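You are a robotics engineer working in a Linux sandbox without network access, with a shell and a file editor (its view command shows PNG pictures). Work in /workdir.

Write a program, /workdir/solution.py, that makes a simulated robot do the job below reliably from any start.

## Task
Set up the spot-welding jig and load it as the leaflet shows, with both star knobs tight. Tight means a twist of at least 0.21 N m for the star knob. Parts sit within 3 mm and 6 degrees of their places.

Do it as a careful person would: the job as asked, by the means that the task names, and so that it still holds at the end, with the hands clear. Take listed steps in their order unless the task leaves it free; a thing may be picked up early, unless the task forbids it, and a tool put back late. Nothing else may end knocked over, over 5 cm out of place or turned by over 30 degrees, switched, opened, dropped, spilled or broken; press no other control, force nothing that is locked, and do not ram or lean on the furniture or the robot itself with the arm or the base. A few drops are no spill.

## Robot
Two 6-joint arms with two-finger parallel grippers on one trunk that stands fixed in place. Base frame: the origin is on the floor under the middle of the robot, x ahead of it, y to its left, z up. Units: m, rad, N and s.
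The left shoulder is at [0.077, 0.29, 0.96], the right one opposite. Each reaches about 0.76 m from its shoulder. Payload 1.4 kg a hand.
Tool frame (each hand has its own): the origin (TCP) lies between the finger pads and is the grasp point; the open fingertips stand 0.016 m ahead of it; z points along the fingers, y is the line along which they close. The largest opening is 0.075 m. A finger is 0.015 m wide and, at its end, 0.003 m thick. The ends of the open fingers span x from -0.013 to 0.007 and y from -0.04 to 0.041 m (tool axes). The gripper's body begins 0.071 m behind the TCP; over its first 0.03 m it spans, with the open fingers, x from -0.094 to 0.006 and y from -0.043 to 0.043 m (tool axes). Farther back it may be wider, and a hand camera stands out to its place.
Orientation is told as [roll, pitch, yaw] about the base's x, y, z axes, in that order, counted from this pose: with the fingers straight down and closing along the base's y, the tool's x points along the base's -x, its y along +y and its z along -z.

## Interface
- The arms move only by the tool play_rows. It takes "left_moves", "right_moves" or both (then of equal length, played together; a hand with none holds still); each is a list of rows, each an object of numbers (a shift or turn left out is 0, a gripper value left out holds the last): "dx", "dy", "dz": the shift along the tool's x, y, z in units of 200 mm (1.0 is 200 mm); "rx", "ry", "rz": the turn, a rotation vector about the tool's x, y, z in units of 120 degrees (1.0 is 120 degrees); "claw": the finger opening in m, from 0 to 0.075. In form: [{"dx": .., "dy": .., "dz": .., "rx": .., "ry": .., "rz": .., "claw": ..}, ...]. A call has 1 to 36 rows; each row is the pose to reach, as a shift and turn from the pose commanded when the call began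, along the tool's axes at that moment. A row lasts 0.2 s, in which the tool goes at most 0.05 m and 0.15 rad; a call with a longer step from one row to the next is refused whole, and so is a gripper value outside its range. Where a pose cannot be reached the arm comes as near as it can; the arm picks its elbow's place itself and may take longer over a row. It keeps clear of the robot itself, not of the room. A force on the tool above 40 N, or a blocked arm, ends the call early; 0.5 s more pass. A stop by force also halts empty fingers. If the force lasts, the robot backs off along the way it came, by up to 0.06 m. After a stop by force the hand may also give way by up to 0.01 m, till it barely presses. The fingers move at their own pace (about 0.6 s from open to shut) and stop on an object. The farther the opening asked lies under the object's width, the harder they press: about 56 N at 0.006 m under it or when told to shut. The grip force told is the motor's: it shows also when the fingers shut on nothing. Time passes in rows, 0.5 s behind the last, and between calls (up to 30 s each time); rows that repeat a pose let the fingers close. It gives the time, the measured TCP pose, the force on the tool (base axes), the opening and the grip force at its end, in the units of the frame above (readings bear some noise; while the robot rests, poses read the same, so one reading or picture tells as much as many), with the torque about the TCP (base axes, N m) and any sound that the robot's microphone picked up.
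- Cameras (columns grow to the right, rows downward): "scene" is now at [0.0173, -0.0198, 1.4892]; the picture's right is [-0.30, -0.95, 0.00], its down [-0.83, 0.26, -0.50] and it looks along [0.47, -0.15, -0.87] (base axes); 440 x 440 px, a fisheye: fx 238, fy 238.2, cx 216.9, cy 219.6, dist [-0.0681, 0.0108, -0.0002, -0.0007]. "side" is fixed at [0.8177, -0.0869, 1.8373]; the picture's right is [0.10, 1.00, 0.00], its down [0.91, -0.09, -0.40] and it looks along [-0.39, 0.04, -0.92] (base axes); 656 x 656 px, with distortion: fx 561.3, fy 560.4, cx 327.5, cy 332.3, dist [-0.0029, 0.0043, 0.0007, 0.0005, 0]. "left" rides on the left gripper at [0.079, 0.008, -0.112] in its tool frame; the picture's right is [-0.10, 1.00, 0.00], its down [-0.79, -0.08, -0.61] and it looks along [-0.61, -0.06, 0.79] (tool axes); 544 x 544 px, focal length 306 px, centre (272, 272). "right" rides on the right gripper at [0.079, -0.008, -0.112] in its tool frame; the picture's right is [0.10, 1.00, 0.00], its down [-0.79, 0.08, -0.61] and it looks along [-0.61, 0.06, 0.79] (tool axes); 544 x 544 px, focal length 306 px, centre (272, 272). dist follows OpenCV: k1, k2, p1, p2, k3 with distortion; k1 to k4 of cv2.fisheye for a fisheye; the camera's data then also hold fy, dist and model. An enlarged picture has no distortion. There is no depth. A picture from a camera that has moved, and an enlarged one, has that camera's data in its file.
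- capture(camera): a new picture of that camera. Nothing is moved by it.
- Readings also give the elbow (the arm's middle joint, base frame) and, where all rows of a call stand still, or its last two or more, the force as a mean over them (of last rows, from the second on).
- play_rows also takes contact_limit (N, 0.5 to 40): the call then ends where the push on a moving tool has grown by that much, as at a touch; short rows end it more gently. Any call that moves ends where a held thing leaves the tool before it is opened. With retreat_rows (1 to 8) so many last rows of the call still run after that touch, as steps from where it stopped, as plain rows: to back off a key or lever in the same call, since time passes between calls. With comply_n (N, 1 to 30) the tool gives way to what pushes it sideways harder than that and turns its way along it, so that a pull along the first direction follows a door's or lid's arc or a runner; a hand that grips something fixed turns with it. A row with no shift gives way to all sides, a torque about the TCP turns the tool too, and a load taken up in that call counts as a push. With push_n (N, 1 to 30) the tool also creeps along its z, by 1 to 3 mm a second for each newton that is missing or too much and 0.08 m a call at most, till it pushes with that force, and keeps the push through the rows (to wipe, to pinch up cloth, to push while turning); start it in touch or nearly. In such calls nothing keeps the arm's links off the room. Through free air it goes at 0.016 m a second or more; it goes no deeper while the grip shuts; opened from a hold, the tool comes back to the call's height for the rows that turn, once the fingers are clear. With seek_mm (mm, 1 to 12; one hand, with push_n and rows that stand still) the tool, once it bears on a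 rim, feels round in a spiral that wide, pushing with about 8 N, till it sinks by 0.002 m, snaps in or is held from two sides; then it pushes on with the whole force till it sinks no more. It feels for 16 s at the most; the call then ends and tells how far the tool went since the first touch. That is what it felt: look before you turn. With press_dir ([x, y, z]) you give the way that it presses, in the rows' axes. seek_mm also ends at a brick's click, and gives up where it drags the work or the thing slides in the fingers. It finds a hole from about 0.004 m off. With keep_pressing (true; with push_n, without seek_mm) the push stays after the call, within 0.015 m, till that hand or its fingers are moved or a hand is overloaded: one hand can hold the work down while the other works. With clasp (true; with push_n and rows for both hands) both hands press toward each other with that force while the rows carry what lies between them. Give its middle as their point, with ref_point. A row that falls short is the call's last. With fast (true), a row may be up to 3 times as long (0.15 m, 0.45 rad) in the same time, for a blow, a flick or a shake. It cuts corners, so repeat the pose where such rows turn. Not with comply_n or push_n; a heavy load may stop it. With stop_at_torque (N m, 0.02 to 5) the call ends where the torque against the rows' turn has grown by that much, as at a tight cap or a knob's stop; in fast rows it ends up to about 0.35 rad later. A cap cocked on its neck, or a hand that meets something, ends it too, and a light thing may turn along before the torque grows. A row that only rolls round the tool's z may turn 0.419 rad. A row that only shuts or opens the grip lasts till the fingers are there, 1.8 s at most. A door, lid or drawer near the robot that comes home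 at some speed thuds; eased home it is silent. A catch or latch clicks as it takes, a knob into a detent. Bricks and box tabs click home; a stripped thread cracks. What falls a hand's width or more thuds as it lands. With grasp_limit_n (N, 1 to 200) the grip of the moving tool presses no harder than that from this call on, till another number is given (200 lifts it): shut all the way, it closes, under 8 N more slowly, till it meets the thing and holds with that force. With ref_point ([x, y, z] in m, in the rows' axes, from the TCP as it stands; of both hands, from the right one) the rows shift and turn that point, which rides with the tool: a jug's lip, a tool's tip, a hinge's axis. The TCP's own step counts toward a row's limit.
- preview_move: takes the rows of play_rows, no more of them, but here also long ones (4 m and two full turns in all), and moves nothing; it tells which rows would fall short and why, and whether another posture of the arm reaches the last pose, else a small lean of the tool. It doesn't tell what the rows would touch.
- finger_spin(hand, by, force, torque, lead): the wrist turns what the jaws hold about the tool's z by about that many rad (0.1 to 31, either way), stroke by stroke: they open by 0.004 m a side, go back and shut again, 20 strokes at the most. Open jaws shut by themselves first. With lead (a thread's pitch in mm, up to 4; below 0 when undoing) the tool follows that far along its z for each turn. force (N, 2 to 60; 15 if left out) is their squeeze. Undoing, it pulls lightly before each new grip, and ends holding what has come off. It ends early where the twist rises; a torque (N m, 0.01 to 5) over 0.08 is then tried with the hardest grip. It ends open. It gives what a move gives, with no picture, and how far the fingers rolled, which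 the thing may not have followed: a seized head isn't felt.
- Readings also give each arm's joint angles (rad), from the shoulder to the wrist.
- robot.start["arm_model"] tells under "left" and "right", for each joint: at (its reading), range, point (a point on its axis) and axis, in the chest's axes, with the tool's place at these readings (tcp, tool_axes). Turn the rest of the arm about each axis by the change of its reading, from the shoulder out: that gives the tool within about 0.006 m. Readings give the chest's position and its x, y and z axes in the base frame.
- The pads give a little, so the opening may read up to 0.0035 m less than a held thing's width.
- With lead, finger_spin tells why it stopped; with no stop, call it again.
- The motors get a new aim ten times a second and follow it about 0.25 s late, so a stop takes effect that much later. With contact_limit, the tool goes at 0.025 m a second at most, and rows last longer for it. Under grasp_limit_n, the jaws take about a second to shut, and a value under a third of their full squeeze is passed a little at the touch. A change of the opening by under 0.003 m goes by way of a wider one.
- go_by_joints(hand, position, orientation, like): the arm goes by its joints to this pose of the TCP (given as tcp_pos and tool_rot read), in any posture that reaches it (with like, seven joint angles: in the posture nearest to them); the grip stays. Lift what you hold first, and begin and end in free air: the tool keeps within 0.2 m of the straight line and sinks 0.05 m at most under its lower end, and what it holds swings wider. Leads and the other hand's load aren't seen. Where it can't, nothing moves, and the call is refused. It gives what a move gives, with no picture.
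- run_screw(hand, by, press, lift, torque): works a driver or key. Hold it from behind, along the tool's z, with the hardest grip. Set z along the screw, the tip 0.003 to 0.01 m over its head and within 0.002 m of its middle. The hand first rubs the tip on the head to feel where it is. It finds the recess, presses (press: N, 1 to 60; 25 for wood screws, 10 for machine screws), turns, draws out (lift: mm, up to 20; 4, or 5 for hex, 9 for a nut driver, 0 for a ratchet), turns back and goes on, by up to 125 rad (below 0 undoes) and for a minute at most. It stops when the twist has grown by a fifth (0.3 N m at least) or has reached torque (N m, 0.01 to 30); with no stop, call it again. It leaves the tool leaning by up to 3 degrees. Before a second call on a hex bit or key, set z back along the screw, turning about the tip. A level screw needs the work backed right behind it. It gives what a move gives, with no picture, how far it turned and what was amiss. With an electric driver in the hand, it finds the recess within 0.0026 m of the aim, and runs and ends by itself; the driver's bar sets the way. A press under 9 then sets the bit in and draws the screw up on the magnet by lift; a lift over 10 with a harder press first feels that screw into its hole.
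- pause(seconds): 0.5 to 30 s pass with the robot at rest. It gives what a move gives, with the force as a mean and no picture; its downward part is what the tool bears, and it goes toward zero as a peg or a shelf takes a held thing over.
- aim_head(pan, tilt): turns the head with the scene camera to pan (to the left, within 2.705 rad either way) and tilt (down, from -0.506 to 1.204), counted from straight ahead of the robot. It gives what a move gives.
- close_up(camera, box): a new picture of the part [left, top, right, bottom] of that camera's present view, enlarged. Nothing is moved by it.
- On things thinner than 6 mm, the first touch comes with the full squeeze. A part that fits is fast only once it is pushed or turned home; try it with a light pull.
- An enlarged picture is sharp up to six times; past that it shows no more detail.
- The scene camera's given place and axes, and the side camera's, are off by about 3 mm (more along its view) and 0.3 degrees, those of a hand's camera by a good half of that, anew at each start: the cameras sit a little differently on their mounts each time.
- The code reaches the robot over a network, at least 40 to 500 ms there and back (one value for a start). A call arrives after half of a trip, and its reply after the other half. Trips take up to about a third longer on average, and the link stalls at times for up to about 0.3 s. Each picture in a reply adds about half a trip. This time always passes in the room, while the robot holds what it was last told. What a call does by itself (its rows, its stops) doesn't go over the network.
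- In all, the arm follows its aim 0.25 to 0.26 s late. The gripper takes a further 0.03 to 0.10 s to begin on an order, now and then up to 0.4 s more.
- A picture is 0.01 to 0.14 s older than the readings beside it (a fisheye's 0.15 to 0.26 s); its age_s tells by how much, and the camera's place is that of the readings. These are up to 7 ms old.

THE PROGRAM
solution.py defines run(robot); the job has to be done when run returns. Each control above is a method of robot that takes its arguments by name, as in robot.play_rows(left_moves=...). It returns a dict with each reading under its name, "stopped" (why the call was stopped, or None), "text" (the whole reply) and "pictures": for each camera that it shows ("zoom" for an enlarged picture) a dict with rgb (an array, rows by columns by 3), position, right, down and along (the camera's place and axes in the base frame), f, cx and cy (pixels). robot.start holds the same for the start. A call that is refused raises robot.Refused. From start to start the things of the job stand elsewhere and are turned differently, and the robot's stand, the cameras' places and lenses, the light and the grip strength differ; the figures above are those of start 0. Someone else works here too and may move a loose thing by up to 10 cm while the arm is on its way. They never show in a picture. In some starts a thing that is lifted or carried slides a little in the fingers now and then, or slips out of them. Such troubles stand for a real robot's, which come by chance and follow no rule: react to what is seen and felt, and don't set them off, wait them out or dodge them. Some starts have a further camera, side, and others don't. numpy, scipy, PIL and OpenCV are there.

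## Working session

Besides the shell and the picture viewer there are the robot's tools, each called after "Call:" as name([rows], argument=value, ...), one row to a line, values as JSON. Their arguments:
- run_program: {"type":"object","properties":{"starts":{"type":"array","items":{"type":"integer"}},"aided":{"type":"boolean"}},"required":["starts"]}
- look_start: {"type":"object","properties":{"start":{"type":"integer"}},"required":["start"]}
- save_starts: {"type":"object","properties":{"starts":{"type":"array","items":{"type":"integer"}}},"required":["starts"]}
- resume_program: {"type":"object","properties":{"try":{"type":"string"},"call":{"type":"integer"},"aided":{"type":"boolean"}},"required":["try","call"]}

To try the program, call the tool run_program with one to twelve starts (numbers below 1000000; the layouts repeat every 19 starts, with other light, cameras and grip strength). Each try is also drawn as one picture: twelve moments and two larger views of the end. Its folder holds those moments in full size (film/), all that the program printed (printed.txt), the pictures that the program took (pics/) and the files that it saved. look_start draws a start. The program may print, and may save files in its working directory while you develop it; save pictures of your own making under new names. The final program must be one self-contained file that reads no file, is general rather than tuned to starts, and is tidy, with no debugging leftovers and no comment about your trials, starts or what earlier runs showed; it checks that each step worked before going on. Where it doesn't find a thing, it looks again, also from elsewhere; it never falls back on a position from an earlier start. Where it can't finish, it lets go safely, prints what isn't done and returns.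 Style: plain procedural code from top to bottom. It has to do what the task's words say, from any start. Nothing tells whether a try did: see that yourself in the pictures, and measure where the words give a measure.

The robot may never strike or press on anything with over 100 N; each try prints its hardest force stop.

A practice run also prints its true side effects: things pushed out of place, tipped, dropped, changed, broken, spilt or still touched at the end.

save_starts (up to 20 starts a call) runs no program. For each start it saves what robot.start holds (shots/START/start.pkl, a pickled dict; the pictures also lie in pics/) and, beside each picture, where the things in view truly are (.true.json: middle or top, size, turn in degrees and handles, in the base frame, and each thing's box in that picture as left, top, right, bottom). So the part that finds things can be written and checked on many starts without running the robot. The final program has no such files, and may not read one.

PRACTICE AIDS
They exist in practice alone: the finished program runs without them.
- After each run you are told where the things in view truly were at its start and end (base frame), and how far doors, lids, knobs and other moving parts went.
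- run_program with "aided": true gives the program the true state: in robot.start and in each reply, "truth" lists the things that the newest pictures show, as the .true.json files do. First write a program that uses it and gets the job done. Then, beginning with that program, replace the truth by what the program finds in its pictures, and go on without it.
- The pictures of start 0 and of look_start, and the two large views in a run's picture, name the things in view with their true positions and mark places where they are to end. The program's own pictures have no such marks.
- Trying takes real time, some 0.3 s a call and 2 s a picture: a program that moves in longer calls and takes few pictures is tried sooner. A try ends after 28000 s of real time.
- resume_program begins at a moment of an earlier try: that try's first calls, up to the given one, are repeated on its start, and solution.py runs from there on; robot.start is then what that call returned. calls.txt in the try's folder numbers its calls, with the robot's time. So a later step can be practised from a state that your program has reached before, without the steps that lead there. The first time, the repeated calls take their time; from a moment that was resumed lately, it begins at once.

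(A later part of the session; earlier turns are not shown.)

```bash
cd /workdir && cat src/p6*.py
```

```text
# ---------------------------------------------------------------- planning grasps and hops

HOVER = 45 * MM
FINGER_ROOM = 6.5 * MM
SWEEP = 45 * DEG
KNOB_TRAVEL = 7.8 * MM
PITCHES = (-30, -20, -10, 0, 10, 20, 27, 34, 40, 44, 47, 50, 53, 56, 60)


def finger_skin(gap):
    points = []
    for z in (16.5, 12, 7, 1, -6, -14, -23, -33, -45, -58):
        far = min(-3 - 0.72 * (16.5 - z), -7.5)
        ys = gap / MM / 2 + np.array([0, 3.5 + max(0, 6 - z) / 3])
        points.append(patch(np.linspace(far, 7.5, int((7.5 - far) / 8) + 2), np.r_[ys, -ys], z))
    return np.vstack(points) * MM


def body_skin(arm, gap):
    half = max(45, gap / MM / 2 + 28)
    rail = patch(np.linspace(-94, 8, 6), np.linspace(-half, half, 6), (-69, -95))
    motor = drum(-44, 0, [(38, -125), (38, -160), (45, -200), (45, -240)], 10)
    camera = apply(arm.mount, patch((-23, -8, 8, 23), (-11, 11), (-37, -20, -3)) * MM)
    return np.vstack([rail * MM, patch(-90, (-30, 0, 30), -52) * MM, motor * MM, camera])


def map_heights(parts, strange=True):
    """The heights over the table of the jig, these parts, strange things and the robot, widened by several margins."""
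    heights = job.strange * np.float32(strange)
    for sh, T in things(parts):
        for hull, faces in zip(sh.hulls, placed(sh.solids, T)):
            area = tuple(slice(max(i.min() - 1, 0), min(i.max() + 2, n)) for i, n in zip(cell(apply(T, hull)), MAP_SIZE))
            xy = np.mgrid[area].transpose(1, 2, 0) * CELL + MAP_CORNER
            up = np.where(np.abs(faces[:, 2]) < 1e-3, 1e-3, faces[:, 2])
            z = (MM - faces[:, 3] - xy @ faces[:, :2].T) / up
            top, bottom = z[..., up > 0].min(-1), z[..., up < 0].max(-1)
            heights[area] = np.maximum(heights[area], (top > bottom) * (top - MM - job.table))
    heights[:72, 350:650] = heights[:80, 410:590] = 2 * TALL
    for arm in job.arms:
        cv2.circle(heights, [int(i) for i in cell(arm.base)[::-1]], 45, 2 * TALL, -1)
    job.heights = {margin: cv2.dilate(heights, disc(margin / 2)) for margin in (2, 6, 10, 20)}


def clearance(poses, points, margin):
    """For each pose, the least height of these points over what lies within the margin."""
    world = apply(poses.astype(np.float32), points.astype(np.float32))
    return (world[..., 2] - job.heights[margin][cell(world)]).min(-1) - job.table


def tip_depth(pitch):
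    return (16.5 * np.cos(pitch) + 7.5 * abs(np.sin(pitch))) * MM


def make_grasp(G, width, cost, odd=False):
    """G is the tool's pose on the part. An odd grasp serves only to get the part to a better place."""
    return Record(G=G, width=width * MM, cost=cost, odd=odd, slants=[])


def usual_grasps(kind):
    """Ways to hold a part that rests as it should, each with ways to come at it aslant.

    A part that is taken aslant tips over to the pads as they close.
    """
    if kind in POSTS:
        spots = [(28, a) for a in PITCHES + (-120, -110, -90, -70, -60, -34, 70, 90, 110, 120)] + [(35, a) for a in PITCHES[-6:]]
        return [make_grasp(tool_pose(Z * z * MM, 0, a * DEG) @ frame(-Z * 9 * MM), 25, (-70 < a < -5) + (z > 30) / 2)
                for z, a in spots]
    faces = {"knob": [(0, 31, 4, 18, 20), (0, 31, 11, 18, 0)], "strap": [(0, 26, 2.5, 12, 14)], "panel": [(0, 26, 4, 19.3, 0)],
             "channel": [(0, 35, 3, 21.6, 20), (16.9, 1.2, 7, 21.6, 42), (-16.9, 1.2, 7, 21.6, 42)]}[kind]
    along = {"knob": (0, -5), "strap": (-12, 12, -30, 30), "panel": (0, -25, 25), "channel": (0, -25, 25, -48, 48)}[kind]
    grasps = []
    for x, (y, width, floor, top, most) in [(x, face) for x in along for face in faces]:
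        for pitch, flip in [(a * DEG, flip) for a in PITCHES for flip in (0, np.pi)[:1 + (kind == "strap")]]:
            height = floor * MM + tip_depth(pitch)
            back = (height - (floor + top) / 2 * MM - 2 * MM) * np.tan(pitch) * np.cos(flip)
            G = tool_pose((x * MM - back, y * MM, height), flip, pitch)
            cost = ((width < 5) + (x / 40) ** 2 + abs(x) / 5 * (kind == "knob")) / 2
            grasps.append(make_grasp(G, width, cost + (floor > 10), odd=floor > 10))
            for a, side in [(a, side) for a in np.linspace(0, most, 4)[1:] * DEG for side in (-1, 1) if most]:
                low = 2 + 10 * np.sin(a)
                span = width * np.cos(a) + (top - low) * np.sin(a)
                tips = (0, y + side * (span * np.cos(a) - width) / 2, low + span * np.sin(a) / 2)
                tip = frame(np.array(tips) * MM) @ turn(X, side * a) @ frame(np.array((0, -y, -floor)) * MM)
                grasps[-1].slants.append((tip @ G, span * MM, 0.5 + a / (20 * DEG)))
    return grasps


def odd_grasps(kind):
    """Ways to hold a part from all round, closing along its y or its z."""
    length = 56 if kind == "gold" else 42
    sections = {"knob": [(0, 12.6, 0, 31), (0, 9, 90, 18)],
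                "strap": [(x, 6, *side) for x in (0, -26, 26) for side in ((0, 26), (90, 12))],
                "channel": [(x, 11, *side) for x in (0, -40, 40) for side in ((0, 35), (90, 21.6))],
                "panel": [(x, 11, 0, 26) for x in (0, -40, 40)]}.get(
        kind, [(0, 28, 0, 25), (0, 20, 0, 25), (0, 36, 0, 25), (0, 6, 0, 16), (0, length / 2, 90, length)])
    return [make_grasp(frame(np.array((x, 0, z)) * MM) @ turn(X, side * DEG) @ turn(Y, a * DEG) @ turn(Z, flip)
                       @ frame(-Z * depth * MM), width, 2 + abs(x) / 40 + depth / 10 + (width < 17), odd=True)
            for x, z, side, width in sections for a in range(0, 360, 20) for flip in (0, np.pi) for depth in (7, 13)]


def pose_costs(arm, poses, gap, spare=0.0, rise=0.005):
    """How awkward each of these tool poses is; infinite where it is out of reach or touches something."""
    cost = np.full(len(poses), np.inf)
    ok = np.flatnonzero(poses[:, 2, 2] < -0.45)
    if len(ok) == 0:
        return cost
    slack = np.minimum(*(joints_for(arm, lifted(poses[ok], h))[1] for h in (0, rise)))
    ok, slack = ok[slack > 0.02 + spare], slack[slack > 0.02 + spare]
    if len(ok) == 0:
        return cost
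    fingers, body = finger_skin(gap), body_skin(arm, gap)
    for points, margin, least in ((body, 10, 4 * MM), (fingers, 2, 0.5 * MM)):
        free = clearance(poses[ok], points, margin) > least + spare / 10 * (margin > 2)
        ok, slack = ok[free], slack[free]
    cost[ok] = ((np.arccos(-poses[ok, 2, 2].clip(-1, 1)) / (35 * DEG)) ** 2 + 0.12 / slack.clip(0.02)
                + 1.5 * (clearance(poses[ok], fingers, 6) < 0.5 * MM) + (clearance(poses[ok], body, 20) < 12 * MM))
    for name, T in job.failures:
        miss = np.abs(poses[ok] - T)
        cost[ok] += 3 * (name == arm.name) * (miss[:, :3, 3].max(1) < 0.025) * (miss[:, :3, :3].max((1, 2)) < 0.3)
    return cost


# A part is held for a purpose: to "pick" it up, "stage" it on the table, "tip" it over, "seat" it or "screw" it.

def likenesses(part, purpose):
    """The turns about its own axis that make no odds to a part."""
    turns = 24 if part.kind in POSTS or (part.kind, purpose) == ("knob", "seat") else part.shape.turns
    return turn(Z, np.arange(turns) * 2 * np.pi / turns)


def holding_costs(arm, kind, poses, G, gap, purpose, spare):
    """The costs for a tool that holds a part at these poses. On the jig, it has to come straight down,
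    and to be free to turn a knob both ways."""
    cost = pose_costs(arm, poses @ G, gap, spare, 0.03 if purpose == "seat" else 0.005)
    for a in (-SWEEP, SWEEP) if kind == "knob" and purpose in ("seat", "screw") else ():
        ok = np.isfinite(cost)
        low = lifted(poses[ok], -KNOB_TRAVEL * (purpose == "seat"))
        cost[ok] = np.maximum(cost[ok], pose_costs(arm, low @ turn(Z, a) @ G, gap, spare))
    return cost


def holds(part, places, ways, purpose):
    """For each place of the part and each way to hold it (an arm and a grasp): the least cost, and how to have it."""
    poses = places[:, None] @ likenesses(part, purpose)
    costs, choices = [], []
    for arm, grasp in ways:
        options = [(grasp.G, grasp.width, 0)] + grasp.slants * (purpose == "pick")
        lean = np.abs(poses[..., 2, :3] @ grasp.G[:3, 1])
        most = {"pick": 0.7 if grasp.odd else 0.13, "stage": 0.13, "tip": 0.3 if part.kind in POSTS else 0.9}
        able = lean < most.get(purpose, 0 if grasp.odd else 0.13)
        cost = np.full((len(options),) + able.shape, np.inf)
        for i, (G, span, extra) in enumerate(options):
            cost[i][able] = holding_costs(arm, part.kind, poses[able], G, span + 2 * FINGER_ROOM, purpose, 0.06 * (purpose == "stage"))
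            cost[i] += extra + grasp.cost + 3 * lean ** 2
        cost = cost.transpose(1, 0, 2).reshape(len(places), -1)
        costs.append(cost.min(1))
        choices.append((arm, grasp, options, cost.argmin(1)))
    return Record(poses=poses, costs=np.array(costs).T, choices=choices, purpose=purpose)


def chosen(table, place, way):
    arm, grasp, options, best = table.choices[way]
    option, likeness = divmod(best[place], table.poses.shape[1])
    G, span, _ = options[option]
    return Record(arm=arm, grasp=grasp, T=table.poses[place, likeness], G=G, gap=span + 2 * FINGER_ROOM, purpose=table.purpose)


def free_places(part, rests, most, margin=0.018):
    """Poses in which the part could be set down on free table, spread over the arms' reach."""
    sh = part.shape
    room = cv2.distanceTransform(job.top & (job.heights[2] == 0), cv2.DIST_L2, 3) * CELL
    grid = patch(np.arange(0.25, 0.6, 0.015), np.arange(-0.6, 0.61, 0.015), job.table)
    grid = grid[(room[cell(grid)] > np.ptp(sh.corners[:, :2], axis=0).min() / 2 + margin)
                & (np.min([norm(grid[:, :2] - arm.base[:2]) for arm in job.arms], 0) < 0.52)]
    merit = np.minimum(room[cell(grid)], 0.05 + margin) - 0.1 * norm(grid - job.plate[:3, 3])
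    places = []
    for _ in range(min(most, len(grid))):
        spot = grid[merit.argmax()]
        merit[norm(grid - spot) < 0.05] -= 1
        for rest in rests:
            turns = sh.turns if rest[2, 2] > 0.99 else 1
            for yaw in np.arange(0, 359 / turns, 30) * DEG if turns else [0]:
                T = resting(sh, rest, *spot[:2], yaw, job.table)
                if room[cell(apply(T, np.vstack([sh.skin, sh.corners])))].min() > margin:
                    places.append(T)
    return np.array(places).reshape(-1, 4, 4)


def ways_to_hold(grasps):
    return [(arm, grasp) for arm in job.arms if len(arm.sightings) >= 3 for grasp in grasps]


def plan_hop(part, goals, effort):
    """The first hop of the cheapest way for the part to one of the goals, or None.

    With more effort it may go by way of the table (1), and be taken by an odd grasp or be tipped over (2).
    """
    map_heights(job.parts)
    ways = ways_to_hold(USUAL_GRASPS[part.kind])
    if effort == 2:
        odd = ways_to_hold(ODD_GRASPS[part.kind])
        costs = holds(part, part.T[None], odd, "pick").costs[0]
        ways += [odd[i] for i in np.argsort(costs)[:80] if costs[i] < np.inf]
    start = holds(part, part.T[None], ways, "pick")
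    if np.isinf(start.costs).all():
        return None
    map_heights(others_than(part))
    tables = [(holds(part, goals, ways, "seat"), np.zeros(len(goals)))]
    places = free_places(part, RESTS[part.kind][:1 if part.T[2, 2] > 0.9 else None], 24) if effort else []
    if len(places):
        stage = holds(part, places, ways, "stage")
        onward, ahead = tables[0][0].costs.min(0), np.full(len(places), np.inf)
        for _ in range(3):
            ahead = np.minimum(ahead, (stage.costs + onward).min(1) + 3 + 2 * norm(places[:, :3, 3] - job.plate[:3, 3]))
            onward = np.minimum(onward, (stage.costs + ahead[:, None]).min(0))
        tables.append((stage, ahead))
    totals = [start.costs[0] + table.costs + ahead[:, None] for table, ahead in tables]
    if effort == 2 and min(total.min() for total in totals) == np.inf:
        places = lifted(free_places(part, turn(X, np.array([15, 30, 50, 70, 90, 110, 125]) * DEG), 4, 0.035), 5 * MM)
        places = np.vstack([places] + [places @ turn(Z, np.pi)] * (part.kind == "strap"))
        if len(places):
            tables.append((holds(part, places, ways, "tip"), 10 + 12 * np.arccos(places[:, 2, 2])))
            totals.append(start.costs[0] + tables[-1][0].costs + tables[-1][1][:, None])
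    best = int(np.argmin([total.min() for total in totals]))
    place, way = np.unravel_index(totals[best].argmin(), totals[best].shape)
    if np.isinf(totals[best].min()):
        return None
    return Record(part=part, pick=chosen(start, 0, way), put=chosen(tables[best][0], place, way), cost=totals[best].min())


USUAL_GRASPS = {kind: usual_grasps(kind) for kind in COUNTS if kind != "holder"}
ODD_GRASPS = {kind: odd_grasps(kind) for kind in USUAL_GRASPS}
```

```bash
cd /workdir && cat src/p7*.py
```

```text
# ---------------------------------------------------------------- moving the arms over the table

def travel(arm, T, load=(), claw=None):
    """Goes to T, passing close over whatever is in the way, and round what is tall."""
    regain(arm)
    gap = max(finger_gap(arm), claw or 0)
    points = np.vstack([body_skin(arm, gap), finger_skin(gap)[::3], np.reshape(load, (-1, 3))])
    start, end = joints_now(arm), joints_for(arm, T)[0]
    straight = true_pose(arm, np.array([start] + joint_path(arm, start, end, 0.025, 0.1)), arm.errors)
    index = np.arange(len(straight))
    apart = np.maximum(np.abs(index[:, None] - index) - 1, 0)
    bulge = np.clip(np.minimum(index, index[::-1]) / 3, 0, 1)[:, None] * inward(arm, straight)
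    ways = []
    for pull in (0, 0.03, 0.06, 0.1, -0.04):
        poses = frame(pull * bulge) @ straight
        need = (0.028 - clearance(poses, points, 20)).clip(0, 0.12)
        lift = (need - 0.012 * apart).max(1)
        q = joints_for(arm, over(arm, poses, lift))[0].clip(arm.limits[:, 0] + 0.02, arm.limits[:, 1] - 0.02)
        tight = (0.012 - clearance(true_pose(arm, q, arm.errors), points, 10)).clip(0, 0.03)
        ways.append((lift.mean() + abs(pull) / 4 + 20 * tight.sum(), q + arm.sag))
    q = min(ways, key=lambda way: way[0])[1]
    path = joint_path(arm, aimed(arm), q[0], 0.02) + list(q) + q[-1:].tolist() + joint_path(arm, q[-1], end + arm.sag, 0.02)
    return play(arm, path + path[-1:] * 2, claw)


def park(arm):
    """Swings the arm aside, out of the head's view and the other arm's way."""
    a = 85 * DEG * arm.side
    T = tool_pose(arm.base * (1, 1, 0) + (0.22 * np.cos(a), 0.22 * np.sin(a), 0.99), a, 0.0)
    for _ in range(3):
        if arm.parked:
            return
        arm.parked = travel(arm, T) if job.heights else play(arm, [solve(arm, T)[0]])
        if arm.sightings:
            calibrate(arm)


def sight_jig(arm, view, load=()):
    """The jig's pose as the hand's camera sees it, or None."""
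    pins = [part for part in job.parts if part.seated and part.kind in POSTS]
    others = [part for part in job.parts if part not in pins and part is not job.held]
    hidden = solids_of(things(others)[1:] + list(load))
    items = [(sh, inv(job.plate) @ T) for sh, T in things(pins)]
    wrist, rough = frame(apply(view.tool, -arm.tcp)), len(arm.sightings) < 2
    for wide in (1, 1, 1.5) if rough else (0.15, 0.4):
        start = search(PLATE, job.plate, view, wrist, doubt(12, 10, 2.5, 2.5) * wide, (10, 7, 5, 3, 2)[0 if wide > 0.3 else 3:],
                       hidden + solids_of(things(pins)[1:]), 4000 if rough else 600)[0]
        fit = refine(items, job.plate, [view], frame(view.tool[:3, 3]), doubt(12, 10, 2.5, 2.5) * wide, start, hidden)
        if fit.share > 0.7 and fit.count > 60:
            note_sighting(arm, view, fit)
            return fit.T
    return None


def learn_arm(arm):
    """Calibrates an arm by looking at the plate from several postures."""
    spread = RANDOM.uniform((-0.3, -0.4, 0.13, -2.3, -0.5), (0.15, 0.4, 0.2, 2.3, 0.8), (6000, 5))
    poses = tool_pose(job.plate[:3, 3] + spread[:, :3], spread[:, 3], spread[:, 4])
    q, slack = solve(arm, poses)
    seen = apply(inv(poses @ arm.mount), apply(job.plate, PLATE.edges[::20, :3]))
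    u, v = seen[..., 0] / np.abs(seen[..., 2]), seen[..., 1] / np.abs(seen[..., 2])
    shown = ((np.abs(u) < 0.8) & (v > -0.8) & (v < -0.1) & (seen[..., 2] > 0) & (seen[..., 2] < 0.36)).mean(1)
    good = (slack > 0.17) & (shown > 0.4) & (poses[:, 0, 3] > 0.25)
    good[good] = clearance(poses[good], np.vstack([body_skin(arm, 0.075), finger_skin(0.075)]) * 1.25, 20) > 0.035
    poses, q, novelty = poses[good], q[good] * (2, 2, 1, 1, 1.5, 0.7), shown[good]
    for _ in range(9):
        if len(arm.sightings) >= 5 or not good.any():
            break
        i = novelty.argmax()
        novelty = np.minimum(norm(q - q[i]), novelty if arm.sightings else np.inf)
        if travel(arm, poses[i], claw=0.075) and sight_jig(arm, hand_view(arm)) is not None:
            calibrate(arm)
    return len(arm.sightings) >= 3


# ---------------------------------------------------------------- taking and setting down a part

def scenery(part):
    return solids_of(things([other for other in job.parts if other is not part]))


def best_fit(part, view, pivot, guesses, hidden=()):
    """Fits the part near each of the guesses (a pose and its doubt); a later one has to explain clearly more."""
    best, most = None, 0
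    for T, sigma in guesses:
        start = search(part.shape, T, view, pivot, sigma, (8, 5, 3, 2)[int(sigma[:3].max() < 5 * MM):], hidden, 800)[0]
        for begin in (T, start):
            fit = refine([(part.shape, np.eye(4))], T, [view], pivot, sigma, begin, hidden)
            if fit.share > 0.62 and fit.count > 25 and fit.share ** 2 * fit.count > 1.08 * most:
                best, most = fit.T, fit.share ** 2 * fit.count
    return best


def look_at(arm, part, T):
    """The pose of a resting part, fitted near T in a new picture of the hand's camera; None if it isn't there."""
    tilt = 0.4 if np.abs(T[2, :3]).max() > 0.999 else 3
    guesses = [(T, doubt(3 * wide, 1.5 * wide, tilt, 2.5 * turnable(part))) for wide in (1, 3)]
    return best_fit(part, hand_view(arm), frame(centre_of(part.shape, T)), guesses, scenery(part))


def in_hand(part, view, *helds):
    """The part's pose in the tool's frame, fitted near the poses held, allowing for a slide; None if it is gone."""
    firm, slid = (np.r_[np.array(s[:3]) * MM, np.array(s[3:]) * DEG] for s in ((1.5, 1, 1.2, 0.8, 1, 0.8), (5, 1.5, 6, 2, 7, 2)))
    T = best_fit(part, view, view.tool, [(view.tool @ held, sigma) for sigma in (firm, slid) for held in helds])
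    return None if T is None else inv(view.tool) @ T


def gripping(arm, grasp):
    return grasp.width - 6 * MM < finger_gap(arm) < grasp.width + 6 * MM


def let_go(arm, gap):
    """Stops pressing, opens the fingers and rises clear of the part."""
    arm.sag, job.held = np.zeros(6), None
    play(arm, joint_path(arm, aimed(arm), joints_now(arm), 0.01))
    set_fingers(arm, gap)
    T = where(arm)
    arm.lead = FRICTION * np.sign(joints_for(arm, lifted(T, 3 * MM))[0] - joints_for(arm, T)[0])
    path = upright_path(arm, T, 0, 0.015, 0.005) + upright_path(arm, T, 0.015, HOVER, 0.015)
    play(arm, path + path[-1:] * 2)


def approach(pick, part):
    """Brings the open hand over the part, guided by its camera; gives the part's pose, or None."""
    arm, T = pick.arm, pick.T
    if not travel(arm, over(arm, T @ pick.G, HOVER), claw=pick.gap):
        return None
    for _ in range(4):
        seen = look_at(arm, part, T)
        if seen is not None:
            shift, T = norm(offset(seen @ pick.G, T @ pick.G)[:3]), seen
            if norm(offset(T, pick.T)[:3]) > 25 * MM or joints_for(arm, T @ pick.G)[1] < 0:
                break
            if shift < 4 * MM:
                return T
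        if not settle(arm, over(arm, T @ pick.G, HOVER - 8 * MM), 0.01):
            break
    return None


def take(pick, part):
    """Grips the part and lifts it; gives its pose in the tool's frame, or None."""
    arm, part.T = pick.arm, pick.T
    T = approach(pick, part)
    if T is None:
        return None
    tool = T @ pick.G
    path = run_in(arm, over(arm, tool, 30 * MM), aimed(arm)) + upright_path(arm, tool, 30 * MM, 1 * MM, 4 * MM)
    if play(arm, path + path[-1:]) and offset(where(arm), tool)[2] < 6 * MM:
        if norm(offset(where(arm), tool)[:3]) > 2.5 * MM:
            settle(arm, tool, 2 * MM, 2)
        set_fingers(arm, 0, 5)
        if gripping(arm, pick.grasp):
            job.held, tool = part, where(arm)
            missed = offset(inv(tool) @ T, inv(pick.G))
            helds = [frame(missed[:3] * (1, 0, 1)) @ inv(pick.grasp.G)] + [inv(tool) @ T] * (pick.G is not pick.grasp.G)
            path = upright_path(arm, tool, 0, 0.02, 0.005) + upright_path(arm, tool, 0.02, HOVER, 0.01)
            if play(arm, path + path[-1:]) and gripping(arm, pick.grasp):
                held = in_hand(part, hand_view(arm), *helds)
                if held is not None:
                    return held
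                play(arm, upright_path(arm, tool, HOVER, 2 * MM, 0.008))
    let_go(arm, pick.gap)
    return None


def best_put(hop, held, places, final):
    """Of these places and their likenesses, the one that the part as it is held can best be put to."""
    poses = (places[:, None] @ likenesses(hop.part, final)).reshape(-1, 4, 4)
    cost = holding_costs(hop.pick.arm, hop.part.kind, lifted(poses, 2 * MM), inv(held), hop.put.gap, -0.015, final)
    return poses[cost.argmin()] if np.isfinite(cost).any() else None


def press_home(arm, tool, depth):
    """Lowers the part over its pins or into its hole, feeling around if it doesn't go down."""
    if not settle(arm, lifted(tool, depth + 4 * MM), 0.9 * MM if depth else 3 * MM):
        return False
    path = upright_path(arm, tool, depth + 4 * MM, max(depth - 5 * MM, 0), 1.5 * MM)
    path += upright_path(arm, tool, max(depth - 5 * MM, 0), -3 * MM, 3 * MM)
    play(arm, path + path[-1:])
    if depth and offset(where(arm), tool)[2] > min(2.5 * MM, depth / 2):
        play(arm, [aimed(arm)] * 2, push_n=8, seek_mm=6, press_dir=(-arm.aim[2, :3]).tolist())
    return offset(where(arm), tool)[2] < (3 if depth else 6) * MM


def put(hop, held, goal, depth):
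    """Carries the part to the goal and sets it there, still in the grip.

    Gives the pose held, None if the part is lost, and the goal as the hand saw it, None if it was missed.
    """
    arm, part, target = hop.pick.arm, hop.part, goal
    travel(arm, over(arm, goal @ inv(held), depth + 22 * MM), apply(held, part.shape.edges[::3, :3]))
    presses = 0
    for _ in range(6):
        if not gripping(arm, hop.pick.grasp) or presses == 3:
            break
        tool = target @ inv(held)
        if arm.astray:
            play(arm, joints_for(arm, over(arm, where(arm), np.array([0.005, 0.015, 0.015])))[0])
            regain(arm)
        settle(arm, over(arm, tool, depth + 14 * MM), 2.5 * MM, 2)
        view = hand_view(arm)
        seen = in_hand(part, view, held)
        if seen is None:
            continue
        held = seen
        jig = sight_jig(arm, view, [(part.shape, view.tool @ held)]) if depth else None
        target = target if jig is None else jig @ inv(job.plate) @ goal
        change = offset(target @ inv(held), tool)
        if norm(change[:3]) < 4 * MM and norm(change[3:]) < 2.5 * DEG:
            presses += 1
            if press_home(arm, target @ inv(held), depth) and gripping(arm, hop.pick.grasp):
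                return held, target
    return held if gripping(arm, hop.pick.grasp) else None, None


# ---------------------------------------------------------------- the knobs

THREAD = 1.25 * MM / (2 * np.pi)
TWIST = 0.4


def arc(arm, axis, G, start, end, sink=0.0):
    """Joint angles that turn the tool about the upright axis, and lower it by sink on the way."""
    share = np.linspace(0, 1, int(abs(end - start) / 0.12) + 2)[1:]
    poses = frame(-sink * share[:, None] * Z) @ axis @ turn(Z, start + (end - start) * share) @ G
    return list(joints_for(arm, poses)[0] + arm.sag)


def screw_down(arm, axis, G):
    """Turns the gripped knob down its stud, stroke by stroke, till the twist stops a fresh grip at once.

    Gives the knob's pose and whether it is tight.
    """
    gap, lobe = 48 * MM, 60 * DEG
    angles = np.arange(-180, 181, 5) * DEG
    free = np.isfinite(pose_costs(arm, axis @ turn(Z, angles) @ G, gap, 0.01))
    high = max(angles[36 + np.r_[free[36:], False].argmin() - 1], SWEEP)
    low = min(angles[36 - np.r_[free[36::-1], False].argmin() + 1], -SWEEP)
    stroke = np.clip((high - low + 0.01) // lobe, 1, 3) * lobe
    end = min((high + low - stroke) / 2, -SWEEP)
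    at, stops, lowest = 0, 0, axis[2, 3] - 11 * MM
    while axis[2, 3] > lowest and stops < 5 and abs(finger_gap(arm) - SHAPES["knob"].width) < 5 * MM:
        regain(arm)
        path = arc(arm, lifted(axis, -2 * MM), G, at, end, THREAD * (at - end))
        stopped = not play(arm, path, stop_at_torque=TWIST)
        turned = np.pi / 2 + wrapped(heading(axis) + at - heading(where(arm) @ inv(G)) - np.pi / 2) if stopped else at - end
        axis, at = lifted(axis, -THREAD * turned), at - turned
        if stops and turned < 25 * DEG and "torque" in str(job.reply["stopped"]):
            return axis @ turn(Z, at), True
        stops += stopped
        set_fingers(arm, gap, 3)
        regain(arm)
        start = at + max((end + stroke + 0.01 - at) // lobe, 0) * lobe
        path = arc(arm, axis, G, at, start)
        play(arm, path + path[-1:])
        set_fingers(arm, 0, 1)
        at = start
    return axis @ turn(Z, at), False


# ---------------------------------------------------------------- the job

def slot(x, y, z, yaw=0):
    return frame(np.array((x, y, z)) * MM) @ turn(Z, yaw * DEG)


# The leaflet's steps: kind of part, its places on the plate, and how deep it goes over its guide.
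STEPS = [("gold", [slot(x, y, -14) for x in (-50, 50) for y in (-50, 50)], 14 * MM),
         ("copper", [slot(0, y, -14) for y in (-50, 50)], 14 * MM),
         ("black", [slot(0, y, -14) for y in (-100, 100)], 14 * MM),
         ("panel", [slot(0, 0, 28)], 14 * MM),
         ("channel", [slot(0, y, 29.2) for y in (-50, 50)], 13 * MM),
         ("strap", [slot(0, 133 * s, 29.2, 90 * s) for s in (-1, 1)], 22.5 * MM),
         ("knob", [slot(0, 136 * s, 49) for s in (-1, 1)], 2.6 * MM)]


def carry_out(hop, depth):
    """Makes one hop. A part that won't go onto the jig is set down on the table instead."""
    arm, part = hop.pick.arm, hop.part
    map_heights(job.parts)
    held = take(hop.pick, part)
    if held is None:
        job.failures.append((arm.name, hop.pick.T @ hop.pick.G))
        return
    map_heights([other for other in job.parts if other is not part])
    final, reached = hop.final, None
    goal = best_put(hop, held, hop.put.T[None], final)
    if goal is not None:
        held, reached = put(hop, held, goal, depth * final)
    if held is not None and reached is None:
        job.failures.append((arm.name, hop.put.T @ hop.put.G))
        goal, final = best_put(hop, held, np.vstack([free_places(part), part.T[None]]), False), False
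        goal = part.T if goal is None else goal
        held, reached = put(hop, held, goal, 0)
    if reached is not None and final and part.kind == "knob":
        knob, part.tight = screw_down(arm, reached, inv(held))
        goal = goal @ inv(reached) @ knob
    let_go(arm, hop.put.gap)
    if reached is not None:
        part.T = goal
        T = look_at(arm, part, goal) if final else None
        part.seated = T is not None and norm(offset(T, goal)[:3]) < 5 * MM
    map_heights(job.parts)


def open_slots(kind, slots):
    seated = [part.T for part in job.parts if part.kind == kind and part.seated]
    return [T for T in job.plate @ np.array(slots) if all(norm(offset(T, other)[:2]) > 0.01 for other in seated)]


def do_step(kind, slots, depth):
    idle = 0
    for _ in range(6 * len(slots) + 4):
        goals = np.array(open_slots(kind, slots))
        if len(goals) == 0 or idle == 3:
            break
        loose = [part for part in job.parts if part.kind == kind and not part.seated]
        hops = [hop for hop in (plan_hop(part, goals, False) for part in loose) if hop]
        if min([hop.cost for hop in hops] + [np.inf]) > 6:
            hops = [hop for hop in (plan_hop(part, goals, True) for part in loose) if hop]
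        idle = 0 if hops else idle + 1
        if hops:
            hop = min(hops, key=lambda hop: hop.cost)
            map_heights(job.parts)
            if learn_arm(hop.pick.arm):
                carry_out(hop, depth)
        survey()
    return not open_slots(kind, slots)


def work():
    for kind, slots, depth in STEPS:
        if not do_step(kind, slots, depth):
            print("Not done from this step on:", kind)
            return


def run(robot):
    job.robot, job.reply = robot, robot.start
    job.lens = {key: robot.start["pictures"]["scene"][key] for key in ("f", "cx", "cy", "dist")}
    job.parts, job.failures, job.held, job.heights, job.levelling = [], [], None, {}, np.eye(4)
    job.arms = [make_arm(name, robot.start) for name in ("left", "right")]
    call("aim_head", pan=0.0, tilt=1.035)
    if not find_plate(overview()):
        print("Nothing is done: the jig's plate was not found.")
        return
    survey()
    work()
```

```bash
cd /workdir && cat dev/debug.py dev/rr.py mkres.py dev/t12.py dev/sm.sh dev/t9.py build.py; cat dev/util.py
```

```text
import os as _os, time as _tm, pickle as _pk, traceback as _tb
np.set_printoptions(precision=2,suppress=True,linewidth=200)
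_D=Record(n=0,pics=0,t0=_tm.time(),depth=0,k=0,fit=None,fits=[],calls=[])
_os.makedirs('dbg',exist_ok=True)
def _log(*a):
    with open('log.txt','a') as f: f.write('%4d %5.0f '%(_D.n,job.reply.get('time',0))+' '*_D.depth+' '.join(str(x) for x in a)+'\n')
def _mm(d): return (d*np.r_[[1000]*3,[57.3]*3][:len(d)]).round(1)
def _draw(view,items,tag,hidden=()):
    img=view.rgb[:,:,::-1].astype(np.uint8).copy(); sc=2 if view.size[0]<600 else 1
    img=cv2.resize(img,None,fx=sc,fy=sc,interpolation=cv2.INTER_CUBIC)
    for sh,T in items:
        e=outline(sh,T,view,hidden)
        for p in ((project(view,apply(T,e[:,:3]))+.5)*sc-.5 if len(e) else ()): cv2.circle(img,(int(p[0]*16),int(p[1]*16)),10,(0,255,0),-1,cv2.LINE_AA,4)
    _D.k+=1; cv2.imwrite('dbg/%04d_%03d_%s.jpg'%(_D.n,_D.k,tag),img,[cv2.IMWRITE_JPEG_QUALITY,80])
def _wrap(name,after=None,before=None,nest=True):
    if name not in globals(): return
    f=globals()[name]
    def g(*a,**k):
        if before: before(*a,**k)
        _D.depth+=nest
        try: r=f(*a,**k)
        finally: _D.depth-=nest
        if after: after(r,*a,**k)
        return r
    globals()[name]=g
def _call(r,name,**k):
    _D.n+=1
    if name in('go_by_joints',) or 'push_n' in k: _log('NOTE',name,[l for l in r['text'].split('\n') if not l.startswith(('left_','right_','chest','head','time','left joints','right joints'))])
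    if r.get('stopped'): _log('STOP',name,r['stopped'])
    tx=r.get('text',''); extra=[l for l in tx.split('\n') if any(w in l.lower() for w in('sound','heard','thud','click','crack','short','slip'))]
    if extra: _log('TEXT',' | '.join(extra)[:300])
    _D.calls.append((_D.n,name,k,{a:b for a,b in r.items() if a!='pictures'},{c:{a:b for a,b in p.items() if a!='rgb'} for c,p in r.get('pictures',{}).items()}))
_wrap('call',_call,nest=False)
def _pl(r,arm,j,claw=None,**k):
    if 'stop_at_torque' in k: _log('stroke',r,_mm(offset(reading(arm),forward(arm,j[-1]))),'z %.1f'%((where(arm)[2,3]-job.plate[2,3])*1000),[(t['centre'],t['yaw']) for t in job.reply.get('truth',[]) if 'knob' in t['name'] and norm(t['centre']-where(arm)[:3,3])<.04],'F',job.reply[arm.name+'_force'],'M',job.reply[arm.name+'_wrist_torque'],'gap %.1f'%(finger_gap(arm)*1000))
_wrap('play',_pl,nest=False)
def _ref(r,items,T,views,pivot,sigma,start=None,hidden=(),**k): _D.fit=r; _D.fits=_D.fits[-20:]+[r]; _D.items=items; _D.hidden=hidden
_wrap('refine',_ref,nest=False)
def _fs(): return 'share %.2f n %d'%(_D.fit.share,_D.fit.count)
def _sj(r,arm,view,load=()):
    P=frame(view.tool[:3,3]); _log('jig',arm.name,None if r is None else _mm(offset(r@inv(job.plate)@P,P)),_fs())
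    _draw(view,[(sh,_D.fit.T@p) for sh,p in _D.items],'jig',_D.hidden)
_wrap('sight_jig',_sj)
def _hv(r,arm): _D.hv=r
_wrap('hand_view',_hv,nest=False)
def _sh(T): return 'share %.2f n %d'%next(((f.share,f.count) for f in _D.fits[::-1] if f.T is T),(_D.fit.share,_D.fit.count))
def _bf(r,*a): _D.best=r
_wrap('best_fit',_bf,nest=False)
def _la(r,arm,part,T):
    _log('look',part.kind,None if r is None else _mm(offset(r,T)),_sh(r),'slack %.2f'%joints_for(arm,where(arm))[1]); _draw(_D.hv,[(part.shape,_D.fit.T if r is None else r)],'look',_D.hidden)
_wrap('look_at',_la)
def _ih(r,part,view,held,*a):
    _log('inhand',None if r is None else _mm(offset(r,held)),_sh(_D.best)); _draw(view,[(part.shape,_D.fit.T if r is None else _D.best)],'hand')
_wrap('in_hand',_ih)
_wrap('settle',lambda r,arm,T,*a:_log('settle',_mm(offset(where(arm),T)),'sag',(arm.sag*1000).round()))
_wrap('press_home',lambda r,arm,T,*a:_log('home',r,_mm(offset(where(arm),T)),'F',job.reply[arm.name+'_force']))
_wrap('set_fingers',lambda r,arm,g,*a:_log('fingers',round(g*1000),'->',round(finger_gap(arm)*1000,1),job.reply[arm.name+'_finger_force']))
def _desc(c):
    T=c.T@c.G; return '%s %s yaw%d p%d s%d'%(c.arm.name,T[:3,3].round(3),round(np.arctan2(-T[0,1],T[1,1])/DEG),round(np.arctan2(-T[2,0],-T[2,2])/DEG),round(np.arcsin(T[2,1])/DEG))
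def _co(hop,*a):
    _log('HOP',hop.part.kind,_desc(hop.pick),'->',_desc(hop.put),'final',hop.final,'cost %.1f'%hop.cost,'w %.0f'%(hop.pick.grasp.width*1000),'real %.0f'%(_tm.time()-_D.t0))
_wrap('carry_out',lambda r,hop,*a:_log('RESULT',hop.part.seated or not hop.final and 'staged'),_co)
def _ov(r): _D.view=r
_wrap('overview',_ov)
def _sv(r):
    _log('survey lack',lacking(),' '.join('%s%s%.2f'%(q.kind[:3],'_' if q.T[2,2]<.5 else ':',q.rating) for q in job.parts if not q.seated and q.rating<.9))
    _draw(_D.view,things(job.parts),'survey')
    st={k:v for k,v in vars(job).items() if k not in('robot','reply','heights','top','strange','parts','arms')}
    st['parts']=[{k:v for k,v in vars(q).items() if k!='shape'} for q in job.parts]; st['arms']=[dict(vars(a)) for a in job.arms]
    st['top']=np.packbits(job.top); st['strange']=cv2.imencode('.png',(job.strange*500).astype(np.uint8))[1]
    _pk.dump(st,open('dbg/state_%04d.pkl'%_D.n,'wb'))
_wrap('survey',_sv)
_run=run
def run(robot):
    try: _run(robot)
    except Exception: _log(_tb.format_exc()); raise
    finally: _log('END real %.0f'%(_tm.time()-_D.t0)); _pk.dump(_D.calls,open('calls.pkl','wb'))
import sys,time,pickle,glob,json,os; sys.path.insert(0,'/workdir/dev'); sys.path.insert(0,'/workdir')
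from mont import mont
import sol
from sol import *
np.set_printoptions(precision=2,suppress=True,linewidth=170)
class Run:
    def __init__(s,run,start):
        s.dir=glob.glob(f'/workdir/runs/{run:03d}_start{start}')[0]; s.calls=pickle.load(open(s.dir+'/calls.pkl','rb'))
        files=sorted((f for f in glob.glob(s.dir+'/pics/*.png') if not os.path.basename(f).startswith('000')),key=lambda f:int(os.path.basename(f).split('_')[0]))
        s.file={}; it=iter(files)
        for n,name,k,r,p in s.calls:
            if name in('capture','close_up'): s.file[n]=next(it)
        s.by={c[0]:c for c in s.calls}
    def pic(s,n):
        p=dict(list(s.by[n][4].values())[0]); p['rgb']=cv2.imread(s.file[n])[:,:,::-1].copy(); return p
    def states(s): return sorted(int(f[-8:-4]) for f in glob.glob(s.dir+'/dbg/state_*.pkl'))
    def state(s,n):
        st=pickle.load(open(s.dir+'/dbg/state_%04d.pkl'%n,'rb')); vars(job).update(st)
        job.parts=[Record(**q,shape=SHAPES[q['kind']]) for q in st['parts']]; job.arms=[Record(**a) for a in st['arms']]
        job.top=np.unpackbits(st['top'])[:500000].reshape(500,1000); job.strange=cv2.imdecode(st['strange'],0).astype(np.float32)/500
        job.reply=[c[3] for c in s.calls if c[0]<=n and 'left_tcp_pos' in c[3]][-1]; vars(job).setdefault('failures',[]); map_heights(job.parts)
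    def overview(s,n):
        n=max(c[0] for c in s.calls if c[0]<=n and c[1]=='close_up' and c[2]['camera']=='scene')
        t=[s.pic(i) for i in range(n-3,n+1)]; return make_view(stitched(t),getattr(job,'levelling',np.eye(4))@camera_pose(t[0]))
    def hand(s,n):
        arm=[a for a in job.arms if a.name==s.by[n][2]['camera']][0]; job.reply=[c[3] for c in s.calls if c[0]<=n and 'left_tcp_pos' in c[3]][-1]
        job.robot=Record(capture=lambda camera:{'pictures':{camera:s.pic(n)}}); return arm,hand_view(arm)
def draw(view,items,scale=2,img=None,hidden=(),col=(0,255,0)):
    if img is None: img=cv2.resize(view.rgb[:,:,::-1].astype(np.uint8),None,fx=scale,fy=scale,interpolation=cv2.INTER_CUBIC)
    for sh,T in items:
        e=outline(sh,T,view,hidden)
        if len(e):
            for p in (project(view,apply(T,e[:,:3]))+.5)*scale-.5: cv2.circle(img,(int(p[0]*16),int(p[1]*16)),8,col,-1,cv2.LINE_AA,4)
    return img
def desc(c):
    T=c.T@c.G; return '%s %s yaw%d p%d s%d'%(c.arm.name,T[:3,3].round(3),round(np.arctan2(-T[0,1],T[1,1])/DEG),round(np.arctan2(-T[2,0],-T[2,2])/DEG),round(np.arcsin(T[2,1])/DEG))
def row_pose(row): return nudge(np.array([row[k] for k in ('dx','dy','dz','rx','ry','rz')])*np.r_[[.2]*3,[120*DEG]*3])
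def trace(R,n0,n1,name=None,full=()):
    R.state(n0)
    for n in range(n0+1,n1+1):
        _,nm,k,r,p=R.by[n]
        if 'left_tcp_pos' in r: job.reply=r
        for arm in job.arms:
            rows=k.get(arm.name+'_moves')
            if rows:
                if n in full: print('   ',' '.join(str((true_pose(arm,solve(arm,arm.aim@row_pose(w))[0],arm.errors)[:3,3]*1000).round().astype(int)) for w in rows))
                arm.aim=arm.aim@row_pose(rows[-1])
                print(n,len(rows),'aim',(true_pose(arm,aimed(arm),arm.errors)[:3,3]*1000).round(),'miss',offset(reading(arm),arm.aim)*np.r_[[1000]*3,[57.3]*3],'F',r[arm.name+'_force'],'slack %.2f'%solve(arm,arm.aim)[1],'gap %.1f'%(finger_gap(arm)*1000),[(t['centre'],t['yaw']) for t in r.get('truth',[]) if name and name in t['name']],r['stopped'] or '')
                if r['stopped']: arm.aim=reading(arm)
            if nm=='go_by_joints' and k['hand']==arm.name: arm.aim=frame(k['position'],Rotation.from_euler('xyz',k['orientation']).as_matrix())@DOWN
# python3 mkres.py RUN START STATE [extra.py]: solution.py that goes on from a saved survey state (dev only)
import sys,base64,pickle,subprocess,json
run,start,n=map(int,sys.argv[1:4]); d=f'/workdir/runs/{run:03d}_start{start}'
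st=pickle.load(open(d+'/dbg/state_%04d.pkl'%n,'rb')); calls=pickle.load(open(d+'/calls.pkl','rb'))
st['reply']={k:v for k,v in [c[3] for c in calls if c[0]<=n and 'left_tcp_pos' in c[3]][-1].items() if k!='truth'}
if 'lens' not in st: st['lens']=json.load(open(d+'/pics/000_scene.json'))
open('/workdir/dev/_res.py','w').write('''
def _restore(robot):
    import base64
    st=_pk.loads(base64.b64decode(%r)); vars(job).update(st); job.robot=robot; _D.n=%d
    job.parts=[Record(**q,shape=SHAPES[q['kind']]) for q in st['parts']]; job.arms=[Record(**a) for a in st['arms']]
    job.top=np.unpackbits(st['top'])[:500000].reshape(500,1000); job.strange=cv2.imdecode(st['strange'],0).astype(np.float32)/500
    vars(job).setdefault('failures',[]); [vars(a).setdefault('astray',False) for a in job.arms]; map_heights(job.parts)
def _run(robot):
    _restore(robot); _main()
def _main(): work()
'''%(base64.b64encode(pickle.dumps(st)),n))
subprocess.run(['python3','/workdir/build.py','/workdir/dev/debug.py','/workdir/dev/_res.py']+sys.argv[4:])
from tt import *
def slot(x,y,z,yaw=0): return frame(np.array((x,y,z))*MM)@turn(Z,yaw*DEG)
STEPS=[("gold",[slot(x,y,-14) for x in(-50,50) for y in(-50,50)]),("copper",[slot(0,y,-14) for y in(-50,50)]),("black",[slot(0,y,-14) for y in(-100,100)]),
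("panel",[slot(0,0,28)]),("channel",[slot(0,y,29.2) for y in(-50,50)]),("strap",[slot(0,133*s,29.2,90*s) for s in(-1,1)]),("knob",[slot(0,136*s,51) for s in(-1,1)])]
def world(s,dx=0):
    st=pickle.load(open(f'/workdir/shots/{s}/start.pkl','rb')); job.reply=st
    job.arms=[make_arm(n,st) for n in('left','right')]
    for a in job.arms: a.errors[10]=dx
    tr=json.load(open(glob.glob(f'/workdir/shots/{s}/pics/*scene*.true.json')[0])); tr=tr['things'] if isinstance(tr,dict) else tr
    h=[t for t in tr if t['name'].startswith('blue')][0]['centre']
    job.table=.74; job.plate=frame(({6:.507,14:.507,17:.557}.get(s,.457),{11:0,18:.2}.get(s,round((h[1]-.275)*20)/20),.758)); job.parts=[]; job.failures=[]
    for t in tr:
        if t['name'] in KIND:
            k,T,ly=truth_pose(t,.74)
            if ly: T=resting(SHAPES[k],ON_SIDE,*T[:2,3],{4:85,5:89,7:88,10:-13,11:-92,18:-8}[s]*DEG,.74)
            job.parts.append(Record(kind=k,shape=SHAPES[k],T=T,seated=False))
    g=np.stack(np.meshgrid(np.arange(500)*CELL,np.arange(1000)*CELL-1-job.plate[1,3],indexing='ij'))
    leaf=(g[0]>job.plate[0,3]+.25)&(abs(g[1]-.05)<.23)
    job.top=((g[0]>.233)&(abs(g[1])<.64)&~leaf).astype(np.uint8); job.strange=((leaf|((abs(g[1])>.73)&(g[0]>.22)))*TALL).astype(np.float32)
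import json
def desc(c):
    T=c.T@c.G; return '%s p%d s%d'%(c.arm.name[0],round(np.arctan2(-T[2,0],-T[2,2])/DEG),round(np.arcsin(T[2,1])/DEG))
if __name__=='__main__':
  for s in [int(a) for a in sys.argv[2:]] or range(19):
    world(s,float(sys.argv[1])); t=time.time(); out=[]; n=0
    if lacking(): print('lack',lacking())
    for kind,slots in STEPS:
        slots=[job.plate@x for x in slots]; k=0
        while slots and k<12:
            k+=1; P=[p for p in job.parts if p.kind==kind and not p.seated]
            H=[h for h in(plan_hop(p,np.array(slots),False) for p in P) if h]
            if not H or min(h.cost for h in H)>5: H=[h for h in(plan_hop(p,np.array(slots),True) for p in P) if h]
            if not H:
                out.append('FAIL:%s%s'%(kind,[p.T[:2,3].round(3).tolist() for p in P]))
                for p,x in zip(P,slots): p.T=x; p.seated=True
                break
            h=min(H,key=lambda h:h.cost); h.part.T=h.put.T; n+=1
            h.goal=int(np.argmin([norm(x[:3,3]-h.put.T[:3,3]) for x in slots])) if h.final else None
            if h.goal is not None: slots.pop(h.goal); h.part.seated=True
            if h.goal is None or h.cost>4: out.append('%s(%s>%s%s %.1f)'%(kind[:3],desc(h.pick),desc(h.put)[2:-3],'' if h.goal is not None else '*',h.cost))
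    print(s,n,'hops',round(time.time()-t),'s',' '.join(out),flush=True)
#!/bin/bash
# summary of a run's log: hops and anomalies
for s in "${@:2}"; do echo "== $s"; grep -E "HOP|STOP|TEXT|None share|False|END|Error|NOTE" runs/$(printf %03d $1)_start$s/log.txt | grep -v "stroke" | sed -e 's/; the commanded pose is now the measured one//; s/  */ /g; s/left/L/g; s/right/R/g; s/ s0//g; s/ real [0-9]*$//; s/play_rows stopped //' | cut -c1-150; done
from tt import *
ims=[]
for s in [int(a) for a in sys.argv[1:]] or S12:
    L=load(7,s); p=pano(L); v=make_view(p,camera_pose(p)); t=time.time(); job.parts=[]
    assert find_plate(v); t1=time.time()
    col=colour_maps(v); map_table(v,col,[]); t2=time.time(); detect(v,col); map_table(v,col,job.parts)
    print(s,'t',round(t1-t,1),round(t2-t1,1),round(time.time()-t2,1),'lack',lacking(),' '.join('%s%s%.2f'%(q.kind[:3],'_' if q.T[2,2]<.5 else ':',q.rating) for q in job.parts))
    for tr in L[0][2]['truth']:
        if tr['name'] in KIND:
            k,T,ly=truth_pose(tr,job.table); c=[q for q in job.parts if q.kind==k and norm(centre_of(q.shape,q.T)[:2]-T[:2,3])<.016 and (q.T[2,2]<.5)==ly]
            if not c or (SHAPES[k].turns and abs(wrapped(heading(c[0].T)-heading(T),2*np.pi/SHAPES[k].turns))>.12): print('   MISS',k,tr['centre'],ly,c and (heading(c[0].T)/DEG,heading(T)/DEG))
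    im=draw(v,things(job.parts),1); m=np.dstack([job.top*90,job.strange*800,job.strange*800]).clip(0,255).astype(np.uint8)[::-1,::-1]
    ims.append(np.hstack([im[:,200:1560],cv2.resize(m,(880,440))]))
mont(ims[:4],1,'/workdir/v/a.png',.8)
import sys,glob
src=''.join(open(f).read() for f in sorted(glob.glob('/workdir/src/p*.py')))
extra=''.join(open(f).read() for f in sys.argv[1:])
open('/workdir/solution.py','w').write(src.rstrip('\n')+'\n'+extra)
open('/workdir/dev/sol.py','w').write(src)
import json, numpy as np, cv2, pickle, glob
def loadpic(f):
    d=json.load(open(f[:-4]+'.json')); d={k:(np.array(v) if isinstance(v,list) else v) for k,v in d.items()}
    d['rgb']=cv2.imread(f)[:,:,::-1].copy(); return d
def proj(p,X):
    R=np.array([p['right'],p['down'],p['along']]); q=(np.asarray(X)-p['position'])@R.T
    return np.stack([p['f']*q[...,0]/q[...,2]+p['cx'],p['f']*q[...,1]/q[...,2]+p['cy']],-1)
def back(p,uv,z):
    uv=np.asarray(uv,float); R=np.array([p['right'],p['down'],p['along']])
    d=np.stack([(uv[...,0]-p['cx'])/p['f'],(uv[...,1]-p['cy'])/p['f'],np.ones(uv.shape[:-1])],-1)@R
    return p['position']+d*((z-p['position'][2])/d[...,2])[...,None]
```

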